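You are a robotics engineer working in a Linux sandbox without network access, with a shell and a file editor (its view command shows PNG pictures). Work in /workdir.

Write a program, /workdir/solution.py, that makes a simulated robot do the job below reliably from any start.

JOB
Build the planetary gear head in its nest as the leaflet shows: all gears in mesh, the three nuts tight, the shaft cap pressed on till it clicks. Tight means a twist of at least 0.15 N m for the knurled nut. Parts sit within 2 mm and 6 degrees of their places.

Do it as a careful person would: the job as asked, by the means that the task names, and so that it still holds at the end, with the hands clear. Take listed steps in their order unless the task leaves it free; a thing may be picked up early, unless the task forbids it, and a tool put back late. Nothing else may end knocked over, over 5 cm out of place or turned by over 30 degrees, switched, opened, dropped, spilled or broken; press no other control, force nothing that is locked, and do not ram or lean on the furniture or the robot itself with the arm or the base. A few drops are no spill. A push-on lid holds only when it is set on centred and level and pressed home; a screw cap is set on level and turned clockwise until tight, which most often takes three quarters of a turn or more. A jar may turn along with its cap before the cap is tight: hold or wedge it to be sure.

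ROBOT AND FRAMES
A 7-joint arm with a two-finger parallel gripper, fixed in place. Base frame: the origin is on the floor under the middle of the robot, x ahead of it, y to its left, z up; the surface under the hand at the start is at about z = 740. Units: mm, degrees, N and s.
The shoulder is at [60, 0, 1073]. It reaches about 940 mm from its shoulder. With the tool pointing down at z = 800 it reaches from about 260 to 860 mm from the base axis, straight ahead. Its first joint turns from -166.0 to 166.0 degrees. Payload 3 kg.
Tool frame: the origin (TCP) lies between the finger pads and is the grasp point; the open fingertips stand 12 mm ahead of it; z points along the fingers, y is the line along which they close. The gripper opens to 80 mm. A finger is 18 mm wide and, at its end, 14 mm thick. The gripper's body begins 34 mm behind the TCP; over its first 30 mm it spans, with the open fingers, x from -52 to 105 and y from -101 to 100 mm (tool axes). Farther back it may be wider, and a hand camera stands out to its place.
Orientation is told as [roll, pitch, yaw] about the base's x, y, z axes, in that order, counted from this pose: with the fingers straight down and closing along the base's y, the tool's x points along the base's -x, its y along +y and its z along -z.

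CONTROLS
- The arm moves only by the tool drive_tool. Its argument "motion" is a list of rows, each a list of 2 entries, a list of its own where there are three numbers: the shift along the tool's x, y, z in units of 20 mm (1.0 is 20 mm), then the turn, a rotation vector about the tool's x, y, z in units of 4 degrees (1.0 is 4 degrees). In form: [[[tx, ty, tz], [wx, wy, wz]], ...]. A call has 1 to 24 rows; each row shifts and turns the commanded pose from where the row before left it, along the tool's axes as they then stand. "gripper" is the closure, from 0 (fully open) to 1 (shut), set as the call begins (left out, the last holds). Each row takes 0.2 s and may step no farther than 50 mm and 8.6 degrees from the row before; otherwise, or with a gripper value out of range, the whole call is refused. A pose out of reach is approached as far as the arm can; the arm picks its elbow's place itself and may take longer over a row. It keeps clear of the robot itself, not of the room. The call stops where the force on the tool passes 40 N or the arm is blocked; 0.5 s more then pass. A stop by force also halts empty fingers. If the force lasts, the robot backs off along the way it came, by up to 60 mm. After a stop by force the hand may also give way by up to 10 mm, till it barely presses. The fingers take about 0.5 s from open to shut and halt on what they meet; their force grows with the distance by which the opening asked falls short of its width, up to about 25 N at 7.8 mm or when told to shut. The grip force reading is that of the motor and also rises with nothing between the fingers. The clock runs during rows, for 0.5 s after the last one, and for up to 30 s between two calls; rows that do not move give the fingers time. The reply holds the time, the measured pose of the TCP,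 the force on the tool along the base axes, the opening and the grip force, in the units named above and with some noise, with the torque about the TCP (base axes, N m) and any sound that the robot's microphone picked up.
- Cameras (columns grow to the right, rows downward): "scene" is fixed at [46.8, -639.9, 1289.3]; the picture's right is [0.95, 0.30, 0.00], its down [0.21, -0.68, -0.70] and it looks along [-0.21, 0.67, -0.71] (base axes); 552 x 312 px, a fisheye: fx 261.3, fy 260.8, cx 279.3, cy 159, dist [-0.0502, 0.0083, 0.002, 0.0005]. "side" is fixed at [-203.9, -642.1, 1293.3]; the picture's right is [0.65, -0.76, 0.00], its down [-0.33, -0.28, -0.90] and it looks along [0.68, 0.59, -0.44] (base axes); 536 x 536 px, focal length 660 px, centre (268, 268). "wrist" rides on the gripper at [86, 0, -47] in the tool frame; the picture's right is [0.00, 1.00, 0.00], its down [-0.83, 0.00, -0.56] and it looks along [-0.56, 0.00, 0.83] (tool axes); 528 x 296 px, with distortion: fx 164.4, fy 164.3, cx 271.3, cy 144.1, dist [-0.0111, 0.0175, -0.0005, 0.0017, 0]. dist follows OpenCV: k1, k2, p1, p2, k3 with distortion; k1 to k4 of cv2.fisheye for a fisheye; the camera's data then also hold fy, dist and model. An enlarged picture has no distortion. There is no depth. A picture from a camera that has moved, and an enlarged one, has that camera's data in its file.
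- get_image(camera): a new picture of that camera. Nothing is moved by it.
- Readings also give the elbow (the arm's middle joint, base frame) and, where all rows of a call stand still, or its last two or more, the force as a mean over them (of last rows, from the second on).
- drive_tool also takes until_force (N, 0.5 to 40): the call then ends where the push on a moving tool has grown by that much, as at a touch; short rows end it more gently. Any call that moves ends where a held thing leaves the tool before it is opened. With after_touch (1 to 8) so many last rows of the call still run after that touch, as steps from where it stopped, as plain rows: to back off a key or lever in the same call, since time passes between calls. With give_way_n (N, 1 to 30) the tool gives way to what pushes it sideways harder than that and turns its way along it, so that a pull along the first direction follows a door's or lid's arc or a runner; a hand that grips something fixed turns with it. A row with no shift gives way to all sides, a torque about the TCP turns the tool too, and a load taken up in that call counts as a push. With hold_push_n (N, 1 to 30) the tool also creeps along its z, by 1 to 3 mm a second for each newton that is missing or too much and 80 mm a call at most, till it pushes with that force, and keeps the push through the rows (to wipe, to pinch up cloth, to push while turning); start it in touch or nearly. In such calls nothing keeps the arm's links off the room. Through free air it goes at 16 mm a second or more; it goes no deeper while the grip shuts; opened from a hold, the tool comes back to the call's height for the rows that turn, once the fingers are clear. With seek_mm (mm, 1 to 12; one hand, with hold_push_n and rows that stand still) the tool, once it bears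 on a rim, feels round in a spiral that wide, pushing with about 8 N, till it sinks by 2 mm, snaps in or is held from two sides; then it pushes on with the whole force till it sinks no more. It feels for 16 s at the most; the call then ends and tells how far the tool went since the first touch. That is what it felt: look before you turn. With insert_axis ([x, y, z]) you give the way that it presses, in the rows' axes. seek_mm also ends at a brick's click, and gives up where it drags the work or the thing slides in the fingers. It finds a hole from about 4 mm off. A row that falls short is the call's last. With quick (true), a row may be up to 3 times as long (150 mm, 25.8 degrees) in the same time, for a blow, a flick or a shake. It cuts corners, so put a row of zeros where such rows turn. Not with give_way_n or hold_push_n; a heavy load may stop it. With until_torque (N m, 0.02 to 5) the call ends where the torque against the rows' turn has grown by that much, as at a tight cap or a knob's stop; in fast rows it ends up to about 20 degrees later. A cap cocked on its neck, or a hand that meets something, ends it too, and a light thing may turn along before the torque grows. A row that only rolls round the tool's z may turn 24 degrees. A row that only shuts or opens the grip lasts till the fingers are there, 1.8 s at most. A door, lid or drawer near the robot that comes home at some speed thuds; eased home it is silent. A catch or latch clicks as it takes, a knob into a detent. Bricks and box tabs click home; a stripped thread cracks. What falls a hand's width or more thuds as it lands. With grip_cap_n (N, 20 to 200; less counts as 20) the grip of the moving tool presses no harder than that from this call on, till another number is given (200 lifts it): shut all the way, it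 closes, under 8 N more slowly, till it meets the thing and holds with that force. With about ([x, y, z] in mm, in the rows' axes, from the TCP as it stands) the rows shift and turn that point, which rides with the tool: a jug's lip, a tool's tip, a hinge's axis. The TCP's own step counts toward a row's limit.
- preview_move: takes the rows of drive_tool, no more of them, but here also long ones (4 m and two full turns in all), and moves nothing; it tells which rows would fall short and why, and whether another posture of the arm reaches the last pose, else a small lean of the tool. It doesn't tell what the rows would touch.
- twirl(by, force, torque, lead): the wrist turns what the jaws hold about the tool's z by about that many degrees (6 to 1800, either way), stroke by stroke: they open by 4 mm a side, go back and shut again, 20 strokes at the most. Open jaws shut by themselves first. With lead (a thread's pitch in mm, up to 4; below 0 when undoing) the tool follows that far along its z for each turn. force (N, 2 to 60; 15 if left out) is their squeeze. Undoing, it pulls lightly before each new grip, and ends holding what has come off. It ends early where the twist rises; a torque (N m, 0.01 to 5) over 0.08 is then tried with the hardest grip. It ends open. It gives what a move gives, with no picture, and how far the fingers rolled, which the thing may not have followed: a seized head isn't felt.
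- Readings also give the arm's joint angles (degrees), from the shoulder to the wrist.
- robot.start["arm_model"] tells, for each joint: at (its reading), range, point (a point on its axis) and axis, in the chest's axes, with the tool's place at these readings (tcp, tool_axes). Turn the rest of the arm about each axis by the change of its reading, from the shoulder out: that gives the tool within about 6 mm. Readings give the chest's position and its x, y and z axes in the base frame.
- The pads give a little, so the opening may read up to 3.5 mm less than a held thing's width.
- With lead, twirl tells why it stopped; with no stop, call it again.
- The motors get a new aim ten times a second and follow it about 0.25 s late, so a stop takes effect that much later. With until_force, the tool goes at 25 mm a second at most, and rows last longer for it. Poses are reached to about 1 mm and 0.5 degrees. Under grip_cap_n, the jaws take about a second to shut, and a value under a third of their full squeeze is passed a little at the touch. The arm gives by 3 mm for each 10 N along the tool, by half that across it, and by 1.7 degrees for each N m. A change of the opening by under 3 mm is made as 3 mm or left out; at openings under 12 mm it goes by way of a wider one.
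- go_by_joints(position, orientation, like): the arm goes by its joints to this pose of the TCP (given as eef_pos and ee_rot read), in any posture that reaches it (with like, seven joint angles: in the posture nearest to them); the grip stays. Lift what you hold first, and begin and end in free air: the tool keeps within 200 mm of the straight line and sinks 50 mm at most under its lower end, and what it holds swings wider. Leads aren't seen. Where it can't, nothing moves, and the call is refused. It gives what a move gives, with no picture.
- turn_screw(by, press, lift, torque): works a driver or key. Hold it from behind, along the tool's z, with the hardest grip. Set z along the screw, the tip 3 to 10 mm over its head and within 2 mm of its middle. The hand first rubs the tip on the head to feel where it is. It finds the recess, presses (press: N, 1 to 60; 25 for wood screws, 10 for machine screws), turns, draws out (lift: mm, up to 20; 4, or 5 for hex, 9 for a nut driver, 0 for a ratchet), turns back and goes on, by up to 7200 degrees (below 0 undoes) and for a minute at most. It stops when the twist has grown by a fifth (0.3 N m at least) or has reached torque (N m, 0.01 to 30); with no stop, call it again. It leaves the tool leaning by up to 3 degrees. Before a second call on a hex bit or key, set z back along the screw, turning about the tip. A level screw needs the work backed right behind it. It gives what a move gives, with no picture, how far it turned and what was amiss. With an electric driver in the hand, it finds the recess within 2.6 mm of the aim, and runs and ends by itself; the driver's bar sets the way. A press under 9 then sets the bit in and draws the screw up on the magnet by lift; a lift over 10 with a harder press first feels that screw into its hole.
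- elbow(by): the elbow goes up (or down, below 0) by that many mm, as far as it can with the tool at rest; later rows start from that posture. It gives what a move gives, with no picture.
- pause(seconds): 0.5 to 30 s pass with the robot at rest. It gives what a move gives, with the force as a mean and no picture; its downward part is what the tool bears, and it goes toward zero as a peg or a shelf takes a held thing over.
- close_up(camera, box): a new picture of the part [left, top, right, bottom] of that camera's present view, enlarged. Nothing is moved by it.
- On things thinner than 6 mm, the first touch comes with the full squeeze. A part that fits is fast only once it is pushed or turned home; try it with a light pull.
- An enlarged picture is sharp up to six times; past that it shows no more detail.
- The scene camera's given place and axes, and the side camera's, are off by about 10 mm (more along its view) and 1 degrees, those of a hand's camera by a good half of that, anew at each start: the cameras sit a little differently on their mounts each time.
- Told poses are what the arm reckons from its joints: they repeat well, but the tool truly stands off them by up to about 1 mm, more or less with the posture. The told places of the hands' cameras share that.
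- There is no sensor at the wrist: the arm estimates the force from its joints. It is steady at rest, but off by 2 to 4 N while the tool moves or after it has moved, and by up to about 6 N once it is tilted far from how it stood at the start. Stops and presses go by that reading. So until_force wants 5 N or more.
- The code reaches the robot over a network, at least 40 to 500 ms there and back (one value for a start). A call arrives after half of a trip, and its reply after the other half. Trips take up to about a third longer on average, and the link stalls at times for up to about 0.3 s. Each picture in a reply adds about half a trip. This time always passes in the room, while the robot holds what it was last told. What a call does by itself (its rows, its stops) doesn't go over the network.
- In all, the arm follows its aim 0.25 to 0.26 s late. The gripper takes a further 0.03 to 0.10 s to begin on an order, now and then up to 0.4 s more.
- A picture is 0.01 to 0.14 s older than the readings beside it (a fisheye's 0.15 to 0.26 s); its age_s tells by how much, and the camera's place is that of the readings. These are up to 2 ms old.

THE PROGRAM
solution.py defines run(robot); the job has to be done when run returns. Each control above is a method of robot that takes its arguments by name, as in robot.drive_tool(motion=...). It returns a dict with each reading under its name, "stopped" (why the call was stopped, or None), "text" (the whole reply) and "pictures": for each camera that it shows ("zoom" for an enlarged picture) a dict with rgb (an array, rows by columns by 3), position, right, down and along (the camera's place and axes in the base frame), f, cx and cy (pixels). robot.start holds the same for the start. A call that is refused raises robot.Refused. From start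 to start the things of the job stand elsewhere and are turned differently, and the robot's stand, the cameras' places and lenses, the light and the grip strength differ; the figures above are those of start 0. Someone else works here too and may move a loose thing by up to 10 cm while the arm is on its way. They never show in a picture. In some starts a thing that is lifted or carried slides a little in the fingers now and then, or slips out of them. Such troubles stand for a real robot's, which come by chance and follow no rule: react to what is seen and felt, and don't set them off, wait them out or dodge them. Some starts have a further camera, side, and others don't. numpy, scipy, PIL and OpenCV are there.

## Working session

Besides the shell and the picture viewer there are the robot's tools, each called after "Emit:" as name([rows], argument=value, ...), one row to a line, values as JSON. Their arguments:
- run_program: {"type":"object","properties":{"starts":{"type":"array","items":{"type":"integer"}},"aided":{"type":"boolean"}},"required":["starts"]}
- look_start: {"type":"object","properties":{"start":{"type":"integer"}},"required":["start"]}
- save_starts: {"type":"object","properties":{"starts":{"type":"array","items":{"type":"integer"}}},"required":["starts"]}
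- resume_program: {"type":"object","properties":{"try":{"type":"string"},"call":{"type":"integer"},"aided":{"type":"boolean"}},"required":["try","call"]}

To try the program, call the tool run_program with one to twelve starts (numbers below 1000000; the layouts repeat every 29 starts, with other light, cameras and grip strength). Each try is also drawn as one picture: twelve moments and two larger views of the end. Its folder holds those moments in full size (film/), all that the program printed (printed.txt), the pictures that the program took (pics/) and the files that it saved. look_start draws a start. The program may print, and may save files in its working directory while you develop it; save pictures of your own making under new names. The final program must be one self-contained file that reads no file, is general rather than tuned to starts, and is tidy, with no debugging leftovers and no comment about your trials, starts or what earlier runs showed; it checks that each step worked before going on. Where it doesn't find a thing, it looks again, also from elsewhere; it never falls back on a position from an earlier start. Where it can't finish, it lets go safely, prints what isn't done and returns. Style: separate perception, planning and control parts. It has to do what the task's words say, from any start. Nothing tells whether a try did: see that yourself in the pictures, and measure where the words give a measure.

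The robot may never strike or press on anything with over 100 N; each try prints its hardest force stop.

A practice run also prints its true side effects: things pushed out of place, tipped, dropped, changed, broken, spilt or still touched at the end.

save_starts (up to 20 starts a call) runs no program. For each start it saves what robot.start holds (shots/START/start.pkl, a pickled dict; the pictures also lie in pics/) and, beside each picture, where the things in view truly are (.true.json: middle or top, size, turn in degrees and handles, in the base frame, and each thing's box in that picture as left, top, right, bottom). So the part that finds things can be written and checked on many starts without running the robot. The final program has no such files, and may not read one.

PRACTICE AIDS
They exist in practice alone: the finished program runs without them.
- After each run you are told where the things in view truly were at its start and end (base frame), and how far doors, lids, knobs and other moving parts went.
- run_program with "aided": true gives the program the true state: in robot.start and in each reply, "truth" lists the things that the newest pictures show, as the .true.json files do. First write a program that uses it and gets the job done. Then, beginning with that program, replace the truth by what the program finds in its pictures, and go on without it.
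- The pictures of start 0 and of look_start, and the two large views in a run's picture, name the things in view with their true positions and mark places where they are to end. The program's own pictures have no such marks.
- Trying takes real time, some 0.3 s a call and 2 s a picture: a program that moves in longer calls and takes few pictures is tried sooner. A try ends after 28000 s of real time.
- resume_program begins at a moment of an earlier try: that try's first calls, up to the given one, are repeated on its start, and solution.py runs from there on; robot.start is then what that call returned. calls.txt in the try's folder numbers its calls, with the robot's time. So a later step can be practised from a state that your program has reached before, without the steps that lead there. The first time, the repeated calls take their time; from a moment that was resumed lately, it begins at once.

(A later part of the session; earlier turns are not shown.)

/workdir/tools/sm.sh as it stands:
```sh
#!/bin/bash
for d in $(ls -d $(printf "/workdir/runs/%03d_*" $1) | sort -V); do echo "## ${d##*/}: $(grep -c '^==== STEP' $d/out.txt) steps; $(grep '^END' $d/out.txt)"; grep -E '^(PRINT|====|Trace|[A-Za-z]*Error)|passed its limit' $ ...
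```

```bash
cd /workdir; bash tools/sm.sh 39
```

```text
## 039_start118: 19 steps; END real 2143 cpu 173
   [steel planet gear/2] Trying again, as the steel planet gear slipped out of the fingers.
   [nylon planet gear/1] Trying again, as the nylon planet gear slipped out of the fingers.
   [input pinion/0 call] Trying again, as the input pinion slipped out of the fingers.
   [shaft cap/0 call] The gear head is built.
## 039_start120: 19 steps; END real 2434 cpu 218
      2    [output carrier/0 call] Trying again, as the output carrier slipped out of the fingers.
   [stage carrier/0 call] Trying again, as the stage carrier slipped out of the fingers.
   [nylon planet gear/0] #460 limit at 40
   [nylon planet gear/0] #462 limit at 40
   [nylon planet gear/0] ! limit at 40
   [nylon planet gear/0] PRINT limit at 40
   [shaft cap/0 call] The gear head is built.
## 039_start124: 19 steps; END real 2233 cpu 214
   [steel planet gear/0] Trying again, as the steel planet gear is not where it was just now.
   [shaft cap/0 call] The gear head is built.
## 039_start126: 19 steps; END real 1826 cpu 138
   [input pinion/0 call] Trying again, as the input pinion is not where it was just now.
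   [shaft cap/0 call] The gear head is built.
## 039_start128: 19 steps; END real 2116 cpu 182
   [tall ring gear/0] Trying again, as the tall ring gear is not where it was just now.
   [nylon planet gear/2] Trying again, as the nylon planet gear slipped out of the fingers.
   [shaft cap/0 call] The gear head is built.
## 039_start131: 17 steps; END real 3757 cpu 731
   [stage carrier/0 call] Trying again, as the stage carrier is not where it was just now.
   [knurled nut/1 call] Trying again, as the hand cannot get at the knurled nut.
      5    [knurled nut/2 call] Trying again, as the knurled nut does not come to stand where it can be taken.
   [knurled nut/2 call] Stopped: the knurled nut did not go in. Not built in: knurled nut, bearing, shaft cap.
## 039_start132: 19 steps; END real 2052 cpu 156
   [shaft cap/0 call] The gear head is built.
## 039_start134: 19 steps; END real 2148 cpu 153
   [input pinion/0 call] Trying again, as the input pinion is not where it was just now.
   [shaft cap/0 call] The gear head is built.
## 039_start138: 19 steps; END real 2147 cpu 151
   [nylon planet gear/0] Trying again, as the nylon planet gear is not where it was just now.
   [shaft cap/0 call] The gear head is built.
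## 039_start140: 19 steps; END real 1980 cpu 139
   [shaft cap/0 call] The gear head is built.
## 039_start141: 19 steps; END real 2152 cpu 170
   [tall ring gear/0] Trying again, as the tall ring gear is not where it was just now.
   [shaft cap/0 call] The gear head is built.
## 039_start142: 8 steps; END real 2204 cpu 170
   [output carrier/0 call] Trying again, as the output carrier slipped out of the fingers.
   [stage carrier/0 call] Trying again, as the stage carrier slipped out of the fingers.
   [stage carrier/0 call] Trying again, as the stage carrier is not where it was just now.
   [stage carrier/0 call] Trying again, as the stage carrier does not slide into its place.
   [stage carrier/0 call] Trying again, as the stage carrier slipped out of the fingers.
   [stage carrier/0 call] Trying again, as the stage carrier does not slide into its place.
   [stage carrier/0 call] Stopped: the stage carrier did not go in. Not built in: stage carrier, short ring gear, nylon planet gear, nyl
```

```bash
cd /workdir; bash tools/lg.sh 39 142 'stage carrier' 200; cat tools/lg.sh
```

```text
  identify scan [318.9  238.04] -> stage carrier [323.06 242.61 740.00] yaw 91.6
  identify scan [490.93 137.  ] -> nylon planet gear [489.20 142.52 740.00] yaw -0.0
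  identify scan [312.22 564.66] -> steel planet gear [315.23 558.95 740.00] yaw -0.0
  identify scan [502.12 214.86] -> knurled nut [498.12 221.23 740.00] yaw 0.0
  identify scan [564.92 176.08] -> knurled nut [557.35 184.75 740.00] yaw 0.0
  identify scan [244.33 560.46] -> steel planet gear [250.00 554.28 740.00] yaw -0.0
   #48 elbow n0 by=200 t102 [222.7 676.2 984.0] [0.0 19.8 -103.4] F[-1 0 1] w80.1 g0 J3=29 J7=-166 out of reach, approached as far as the arm can: row 1
  patches 3
  identify scan [346.41 676.85] -> tall ring gear [333.93 679.60 740.00] yaw 99.9
  identify scan [160.87 709.36] -> bearing [163.02 710.42 740.00] yaw -0.0
  identify scan [ 76.44 499.92] -> bearing [80.40 505.56 740.00] yaw -0.0
  patches 4
  identify scan [613.77  74.93] -> nylon planet gear [617.87 73.86 740.00] yaw -0.0
  identify scan [831.84  88.52] -> nylon planet gear [830.79 87.43 740.00] yaw -0.0
  identify scan [586.78 -68.1 ] -> shaft cap [591.98 -65.80 740.00] yaw 0.0
  identify scan [640.71 -30.58] -> knurled nut [645.84 -27.99 740.00] yaw -0.0
   #65 elbow n0 by=200 t134 [8.2 502.9 985.5] [0.1 20.0 -134.3] F[1 0 0] w80.1 g0 J3=39 J7=-109 out of reach, approached as far as the arm can: row 1
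  patches 1
  identify scan [150.77 322.77] -> steel planet gear [147.16 331.21 740.00] yaw -0.0
  patches 2
  identify scan [613.79 384.96] -> input pinion [611.92 382.10 740.00] yaw 0.0
  identify scan [306.02 322.76] -> None
> touch_nest
   #74 drive n1 gripp=1 t151 [539.0 318.5 985.6] [0.2 20.0 -146.3] F[0 -1 0] w0.0 g30 J7=-179 
   #77 drive n24 until=6 t162 [395.1 325.5 786.1] [0.0 0.2 -146.4] F[0 0 1] w0.0 g30 J7=-160 TOUCH r23
     tips 0.1 
  cal [ 1.78  5.38  6.15 -0.95  0.07 -0.13] [395.31 325.64 740.10] yaw 45.1 ['0.98', '0.95', '0.88', '0.92', '0.96', '0.95', '0.95'] [[0.0, 0.1, -0.0], [0.0, 0.1, 0.2], [-0.1, 0.2, 0.4], [-0
==== STEP output flange/0 call 78 real 441
  plan (grip(0.0, 44.5) lean 0 gap 18, True) heading -246
   #79 drive n1 gripp=0.7 t168 [394.9 325.9 805.8] [-0.1 0.0 -146.4] F[-2 -1 -1] w24.1 g0 J3=12 J7=-162 
> look_closely output flange [284.28 444.51 740.10] yaw 114.5 -245.51
  identify look_closely [279.44 456.46] -> output flange [285.24 444.34 740.10] yaw 114.5
  plan (grip(0.0, 44.5) lean 0 gap 18, True) heading -246
> hover output flange [285.24 444.34 740.10] yaw 114.5 view grip(0.0, 44.5) lean 0 gap 18
  measure [285.44 444.30 740.34] yaw 114.4 moved [ 0.2  -0.03  0.24] score 0.59
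> pick output flange [285.44 444.30 740.34] yaw 114.4 grip(0.0, 44.5) lean 0 gap 18
   #87 drive n7 until=8 t190 [266.7 484.8 802.2] [0.1 -0.3 114.5] F[1 1 2] w24.1 g0 J3=10 J7=-40 
     tips 16.1 
   #88 drive n1 gripp=1 t191 [266.6 484.7 802.3] [0.1 -0.4 114.4] F[1 1 2] w5.9 g38 J3=10 J7=-40 
  shut [45.31 -0.71 61.64] change [ 0.31 -0.61 -0.  ] [-0.    0.   -0.32] score 0.70 
> insert output flange/0
  held output flange [45.15  0.07 61.57] change [-0.17  0.78 -0.07] [-0.15 -0.13 -0.42] score 0.69 
   #98 drive n8 until=7 t208 [427.4 357.3 836.2] [0.1 -0.2 44.2] F[-1 0 0] w5.9 g38 J7=-1 TOUCH r8
     tips 50.1 load [0.16 0.50 0.37] yaw -0.1 tilt 0.2
> finish output flange/0
   #99 drive n1 gripp=0.75 t209 [427.4 357.3 836.2] [0.1 -0.3 44.2] F[0 0 0] w19.9 g0 J7=-1 
   #103 drive n1 gripp=0 t217 [412.2 342.6 880.2] [0.1 -0.1 44.2] F[-1 0 0] w80.1 g0 J7=-0 
  seated output flange [0.23 -0.08 0.35] yaw 0.0 tilt 0.2 score 0.69
==== STEP bearing/0 call 104 real 530
  plan (grip(135.0, -2.0) lean 0 gap 10, True) heading -225
   #105 drive n1 gripp=0.475 t219 [412.2 342.6 880.2] [0.1 -0.1 44.2] F[-1 0 0] w42.0 g0 J7=-0 
> look_closely bearing [80.40 505.56 740.10] yaw -0.0 -225.00
  identify look_closely [ 80.55 505.5 ] -> bearing [81.69 507.09 740.10] yaw -0.0
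  plan (grip(135.0, -2.0) lean 0 gap 10, True) heading -225
> hover bearing [81.69 507.09 740.10] yaw -0.0 view grip(135.0, -2.0) lean 0 gap 10
  measure [81.65 507.05 740.51] yaw -0.0 moved [-0.05 -0.04  0.41] score 0.89
> pick bearing [81.65 507.05 740.51] yaw -0.0 grip(135.0, -2.0) lean 0 gap 10
   #113 drive n3 until=8 t232 [82.1 505.8 756.0] [0.1 0.0 134.8] F[0 1 0] w42.0 g0 J3=15 J7=-29 
     tips -30.1 
   #114 drive n1 gripp=1 t233 [82.1 505.8 756.1] [0.1 0.0 134.8] F[0 1 0] w30.8 g37 J3=15 J7=-29 
  shut [-0.99  0.36 15.59] change [0.22 0.38 0.  ] [0. 0. 0.] score 0.86 
> insert bearing/0
  held bearing [-1.17  0.11 15.4 ] change [-0.18 -0.25 -0.18] [-0.01  0.03  0.  ] score 0.52 
   #125 drive n5 until=7 t252 [395.7 324.2 805.9] [0.2 0.0 104.7] F[0 0 0] w30.8 g38 J7=-57 TOUCH r5
     tips 19.8 load [-0.29 -0.20 16.40] yaw -75.2 tilt 0.1
> finish bearing/0
   #126 drive n1 gripp=0.5 t253 [395.8 324.2 805.9] [0.2 0.0 104.6] F[0 1 0] w39.9 g0 J7=-57 
> press_home bearing/0 28
   #130 drive n1 gripp=0.812 t258 [395.8 323.6 864.0] [0.2 0.0 104.7] F[1 1 -1] w14.7 g0 J7=-59 
   #132 drive n10 until=6 t263 [396.0 323.9 812.0] [0.2 0.0 104.7] F[-2 0 1] w14.7 g0 J7=-57 TOUCH r7
     tips 25.9 
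   #133 drive n22 hold_=28 t268 [396.7 324.3 807.0] [-0.1 -0.2 104.6] F[-4 -3 28] w14.7 g0 J7=-56 
     tips 20.9 
   #134 drive n5 hold_=3 t270 [395.7 324.2 806.8] [0.1 -0.1 104.6] F[-2 -2 4] w14.3 g0 J7=-56 
     tips 20.7 
  pressed True
   #138 drive n1 gripp=0 t276 [389.6 349.7 880.4] [0.2 0.0 104.6] F[0 -1 -1] w80.1 g0 J3=11 J7=-56 
  seated bearing [0.25 0.45 0.28] yaw 0.0 tilt 0.1 score 0.81
==== STEP output carrier/0 call 139 real 639
  plan (grip(0.0, 2.0) lean 0 gap 10, True) heading -239
   #140 drive n1 gripp=0.188 t278 [389.6 349.7 880.4] [0.2 0.0 104.6] F[0 -1 -1] w65.1 g0 J3=11 J7=-56 
> look_closely output carrier [472.62 443.54 740.10] yaw 120.5 -239.46
  identify look_closely [470.62 447.65] -> output carrier [473.33 443.39 740.10] yaw 120.6
  plan (grip(0.0, 2.0) lean 0 gap 10, True) heading -239
> hover output carrier [473.33 443.39 740.10] yaw 120.6 view grip(0.0, 2.0) lean 0 gap 10
  measure [473.34 443.40 740.08] yaw 120.5 moved [ 0.01  0.01 -0.02] score 0.72
> pick output carrier [473.34 443.40 740.08] yaw 120.5 grip(0.0, 2.0) lean 0 gap 10
   #148 drive n7 until=8 t295 [472.7 445.0 792.8] [-0.1 0.0 120.6] F[0 0 0] w65.1 g0 J3=10 J7=-66 
     tips 6.7 
   #149 drive n1 gripp=1 t296 [472.6 445.2 792.7] [-0.1 -0.1 120.6] F[0 0 0] w54.9 g38 J3=10 J7=-66 
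  shut [ 2.64  0.57 52.62] change [ 0.62  0.48 -0.  ] [0.   0.   0.13] score 0.63 
> insert output carrier/0
   #152 drive n19  t298 [472.3 445.5 810.3] [-0.2 -0.1 120.6] F[0 0 -3] w0.0 g28 J3=10 J7=-67 stopped in row 1: the held thing left the tool; the commanded pose is now the measured one
! insert the output carrier slipped out of the fingers
PRINT Trying again, as the output carrier slipped out of the fingers.
> recover output carrier/0 the output carrier slipped out of the fingers
> survey fn [472.3 445.5 810.3] (320.00)
   #154 drive n1 gripp=0 t301 [471.8 445.5 822.6] [-0.1 -0.1 120.6] F[0 1 -2] w80.1 g0 J3=11 J7=-67 
  patches 2
  identify scan [487.39 466.94] -> output carrier [462.60 438.02 744.67] yaw -129.6 tilt 63.8
  identify scan [349.48 252.77] -> None
  plan (grip(0.0, 0.0) lean -26 gap 10, False) heading 41
   #160 drive n1 gripp=0.188 t314 [467.0 431.9 986.2] [0.1 20.1 130.6] F[1 1 -2] w65.1 g0 J3=13 J7=-64 
> look_closely output carrier [462.60 438.02 744.67] yaw -129.6 tilt 63.8 40.99
  identify look_closely [490.43 461.98] -> output carrier [463.04 437.80 744.46] yaw -127.1 tilt 63.9
  plan (grip(0.0, 0.0) lean -26 gap 10, False) heading 41
> hover output carrier [463.04 437.80 744.46] yaw -127.1 tilt 63.9 view grip(0.0, 0.0) lean -26 gap 10
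  measure [463.14 438.07 744.24] yaw -129.9 tilt 63.8 moved [ 0.1   0.27 -0.22] score 0.58
> pick output carrier [463.14 438.07 744.24] yaw -129.9 tilt 63.8 grip(0.0, 0.0) lean -26 gap 10
   #168 drive n11 until=8 t334 [498.0 467.9 767.5] [-0.2 25.9 41.1] F[0 -1 0] w65.1 g0 J7=6 
     tips -18.6 
   #169 drive n1 gripp=1 t335 [498.0 467.9 767.6] [-0.2 25.9 41.1] F[0 -1 0] w54.9 g38 J7=6 
  shut [30.85  1.15 40.95] change [-0.22  0.96 -0.11] [ 0.02 -0.   -0.03] score 0.55 
> set_down
   #173 elbow n0 by=200 t343 [233.9 445.7 872.9] [-0.4 -37.7 143.9] F[-1 -1 -2] w54.9 g38 J3=38 J7=-131 out of reach, approached as far as the arm can: row 1
  held output carrier [32.87  0.29 41.39] change [ 2.03 -0.86  0.44] [0.58 0.96 0.29] score 0.58 
   #177 drive n10 until=6 t349 [233.3 445.5 792.2] [0.4 -39.3 144.4] F[-2 0 2] w54.9 g38 J3=34 J7=-139 TOUCH r8
     tips 6.1 load [-30.07 200.05 -34.75] yaw -76.9 tilt 0.5
   #178 drive n1 gripp=0.188 t350 [233.3 445.5 792.1] [0.4 -39.3 144.4] F[-1 -1 1] w65.1 g0 J3=34 J7=-139 
  plan (grip(180.0, -2.0) lean 0 gap 10, True) heading -212
> look_closely output carrier [232.59 445.45 740.10] yaw -31.8 -211.81
  identify look_closely [228.62 448.01] -> output carrier [231.47 445.73 740.10] yaw 90.0
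  plan (grip(60.0, -2.0) lean 0 gap 10, True) heading -210
> hover output carrier [231.47 445.73 740.10] yaw 90.0 view grip(60.0, -2.0) lean 0 gap 10
  measure [231.37 445.58 740.05] yaw 89.9 moved [-0.1  -0.16 -0.05] score 0.60
> pick output carrier [231.37 445.58 740.05] yaw 89.9 grip(60.0, -2.0) lean 0 gap 10
   #187 drive n7 until=8 t370 [233.4 445.0 792.9] [0.1 -0.3 150.3] F[-1 1 -2] w65.1 g0 J3=16 J7=-69 
     tips 6.8 
   #188 drive n1 gripp=1 t371 [233.4 445.0 793.0] [0.1 -0.3 150.3] F[-1 0 -1] w54.9 g38 J3=16 J7=-69 
  shut [-1.72  0.26 52.96] change [0.05 0.35 0.  ] [-0.    0.   -0.12] score 0.78 
> insert output carrier/0
  held output carrier [-1.55 -0.23 53.01] change [ 0.18 -0.49  0.04] [0.11 0.1  0.14] score 0.78 
   #199 drive n24 until=7 t391 [395.4 323.9 814.6] [0.4 -0.5 105.9] F[0 0 -2] w54.9 g38 J7=-59 
   #200 drive n10 until=7 t394 [395.6 324.2 801.7] [0.3 -0.5 105.9] F[-1 -1 0] w54.9 g38 J7=-58 TOUCH r10
     tips 15.6 load [0.13 0.56 -25.39] yaw 0.4 tilt 0.1
> finish output carrier/0
   #201 drive n1 gripp=0.213 t395 [395.6 324.2 801.7] [0.3 -0.5 105.9] F[0 -1 0] w63.0 g0 J7=-58 
   #205 drive n1 gripp=0 t402 [389.0 349.4 880.6] [0.4 -0.1 106.3] F[1 -1 -1] w80.1 g0 J3=11 J7=-58 
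  seated output carrier [0.31 0.71 0.13] yaw 0.4 tilt 0.1 score 0.82
  pins 0 [0.12 0.39 27.30] yaw 0.5
==== STEP tall ring gear/0 call 206 real 822
  plan (grip(0.0, 0.0) lean 0 gap 4, True) heading -260
> look_closely tall ring gear [333.93 679.60 740.10] yaw 99.9 -260.07
  identify look_closely [333.3  685.02] -> tall ring gear [334.40 679.49 740.10] yaw -140.1
  plan (grip(240.0, 0.0) lean 0 gap 4, True) heading -260
> hover tall ring gear [334.40 679.49 740.10] yaw -140.1 view grip(240.0, 0.0) lean 0 gap 4
  measure [334.47 679.75 739.79] yaw -140.2 moved [ 0.07  0.25 -0.31] score 0.67
> pick tall ring gear [334.47 679.75 739.79] yaw -140.2 grip(240.0, 0.0) lean 0 gap 4
   #219 drive n5 until=8 t428 [334.1 679.2 771.5] [0.1 0.0 100.0] F[1 -1 -1] w80.1 g0 J3=10 J7=-26 
     tips -14.6 
   #220 drive n1 gripp=1 t429 [334.0 679.0 771.5] [0.0 0.0 100.0] F[0 -1 -1] w75.9 g38 J3=10 J7=-26 
  shut [-0.69  0.33 31.71] change [-0.04  0.33 -0.  ] [ 0.   -0.   -0.04] score 0.66 
> insert tall ring gear/0
  held tall ring gear [-0.43  0.37 35.84] change [0.26 0.04 4.13] [0.08 0.09 1.96] score 0.71 
   #229 drive n24 until=7 t443 [395.5 325.1 880.0] [0.4 0.3 47.2] F[0 -1 -6] w75.6 g38 J7=-4 TOUCH r6
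     tips 93.9 load [-0.02 0.11 70.06] yaw 120.0 tilt 0.5
   #230 drive n24 hold_=8 t448 [395.2 324.7 825.0] [0.3 -0.2 47.2] F[0 0 -4] w75.6 g38 J7=-3 
     tips 38.9 load [-0.20 -0.01 15.06] yaw 120.0 tilt 0.3
   #231 drive n7 until=7 t451 [395.1 324.8 817.8] [0.1 -0.2 47.2] F[0 1 -3] w75.6 g38 J7=-3 TOUCH r7
     tips 31.7 load [-0.20 0.00 7.86] yaw 120.0 tilt 0.1
> finish tall ring gear/0
   #232 drive n1 gripp=0 t452 [395.2 324.9 817.9] [0.4 0.1 47.2] F[0 0 -1] w80.1 g0 J7=-4 
  seated tall ring gear [-0.10 0.14 -0.69] yaw -0.3 tilt 0.3 score 0.72
==== STEP steel planet gear/0 call 236 real 946
  plan (grip(102.0, 0.0) lean 0 gap 10, True) heading -258
   #237 drive n1 gripp=0.575 t459 [412.3 343.3 898.0] [0.4 0.1 47.2] F[0 -1 -1] w34.3 g0 J7=-3 
> look_closely steel planet gear [315.23 558.95 740.10] yaw -0.0 -258.00
  identify look_closely [315.33 558.82] -> steel planet gear [316.66 558.40 740.10] yaw -0.0
  plan (grip(114.0, 0.0) lean 0 gap 10, True) heading -251
> hover steel planet gear [316.66 558.40 740.10] yaw -4.6 view grip(114.0, 0.0) lean 0 gap 10
  measure [316.65 558.37 739.94] yaw -4.6 moved [-0.01 -0.03 -0.16] score 0.68
> pick steel planet gear [316.65 558.37 739.94] yaw -4.6 grip(114.0, 0.0) lean 0 gap 10
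   #245 drive n4 until=8 t472 [316.2 558.4 757.6] [0.5 0.1 109.6] F[-1 0 0] w34.3 g0 J3=13 J7=-34 
     tips -28.5 
   #246 drive n1 gripp=1 t473 [316.0 558.3 757.2] [0.5 0.1 109.6] F[-1 0 0] w23.4 g38 J3=13 J7=-34 
  shut [-0.65  0.03 17.26] change [-0.77  0.11 -0.  ] [-0. -0. -0.] score 0.66 phase -1.7
> insert steel planet gear/0
  held steel planet gear [-0.66  0.29 17.21] change [-0.01  0.26 -0.05] [-0.   -0.12 -0.  ] score 0.75 phase -2.4
   #255 drive n7 until=7 t487 [409.7 339.5 825.0] [0.6 0.0 86.6] F[1 0 4] w23.4 g38 J7=-39 
     tips 38.9 load [20.16 0.37 33.69] yaw -72.8 tilt 0.2
> finish steel planet gear/0
   #256 drive n1 gripp=0.662 t489 [409.6 339.5 825.0] [0.5 0.0 86.6] F[0 0 4] w27.3 g0 J7=-39 
   #260 drive n1 gripp=0 t494 [397.4 350.1 881.1] [0.2 -0.2 86.6] F[0 -2 -1] w80.1 g0 J3=11 J7=-39 
  pins 0 [0.03 0.13 27.30] yaw 0.4
  seated steel planet gear [0.06 -0.02 -0.25] yaw 0.0 tilt 0.3 score 0.70
==== STEP steel planet gear/1 call 261 real 1023
  plan (grip(126.0, 0.0) lean 0 gap 10, True) heading -234
   #262 drive n1 gripp=0.575 t496 [397.4 350.1 881.1] [0.2 -0.2 86.6] F[0 -2 -1] w33.9 g0 J3=11 J7=-39 
> look_closely steel planet gear [147.16 331.21 740.10] yaw -0.0 -234.00
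   #264 elbow n0 by=200 t500 [99.6 395.9 882.3] [0.1 -0.2 125.9] F[1 0 -3] w33.9 g0 J3=32 J7=-46 out of reach, approached as far as the arm can: row 1
  identify look_closely [147.31 331.15] -> steel planet gear [147.70 330.38 740.10] yaw -0.0
  plan (grip(126.0, 0.0) lean 0 gap 10, True) heading -230
> hover steel planet gear [147.70 330.38 740.10] yaw 3.7 view grip(126.0, 0.0) lean 0 gap 10
   #268 elbow n0 by=200 t507 [147.7 331.1 843.5] [0.1 -0.1 129.9] F[-2 -1 -1] w33.9 g0 J3=28 J7=-60 out of reach, approached as far as the arm can: row 1
  measure [147.74 330.42 740.19] yaw 3.7 moved [0.04 0.04 0.09] score 0.74
> pick steel planet gear [147.74 330.42 740.19] yaw 3.7 grip(126.0, 0.0) lean 0 gap 10
   #272 drive n3 until=8 t512 [148.1 329.8 757.3] [0.1 -0.1 129.9] F[-1 -1 0] w33.9 g0 J7=-30 
     tips -28.8 
   #273 drive n1 gripp=1 t513 [148.1 329.7 757.4] [0.1 -0.1 129.9] F[-1 -1 0] w23.4 g37 J7=-30 
  shut [-0.82  0.1  17.21] change [-0.07  0.12  0.  ] [ 0. -0. -0.] score 0.81 phase 0.5
#!/bin/bash
# lg.sh RUN START 'from regex' nlines [all]
f=$(printf "/workdir/runs/%03d_start%s/out.txt" $1 $2)
if [ -n "$5" ]; then cat $f; else grep -v '^    \.' $f; fi | grep -v -E '^  shot' | sed -E 's/stopped in row ([0-9]+): the force on the tool changed by as much as was asked.*/TOUCH r\1/; s/ J3=-?[0-9] / /; s/ tilt 0.0//; s/\(the readings.*//' | grep -A$(( $4 - 1 )) -m1 -E "$3" | cut -c1-190
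```

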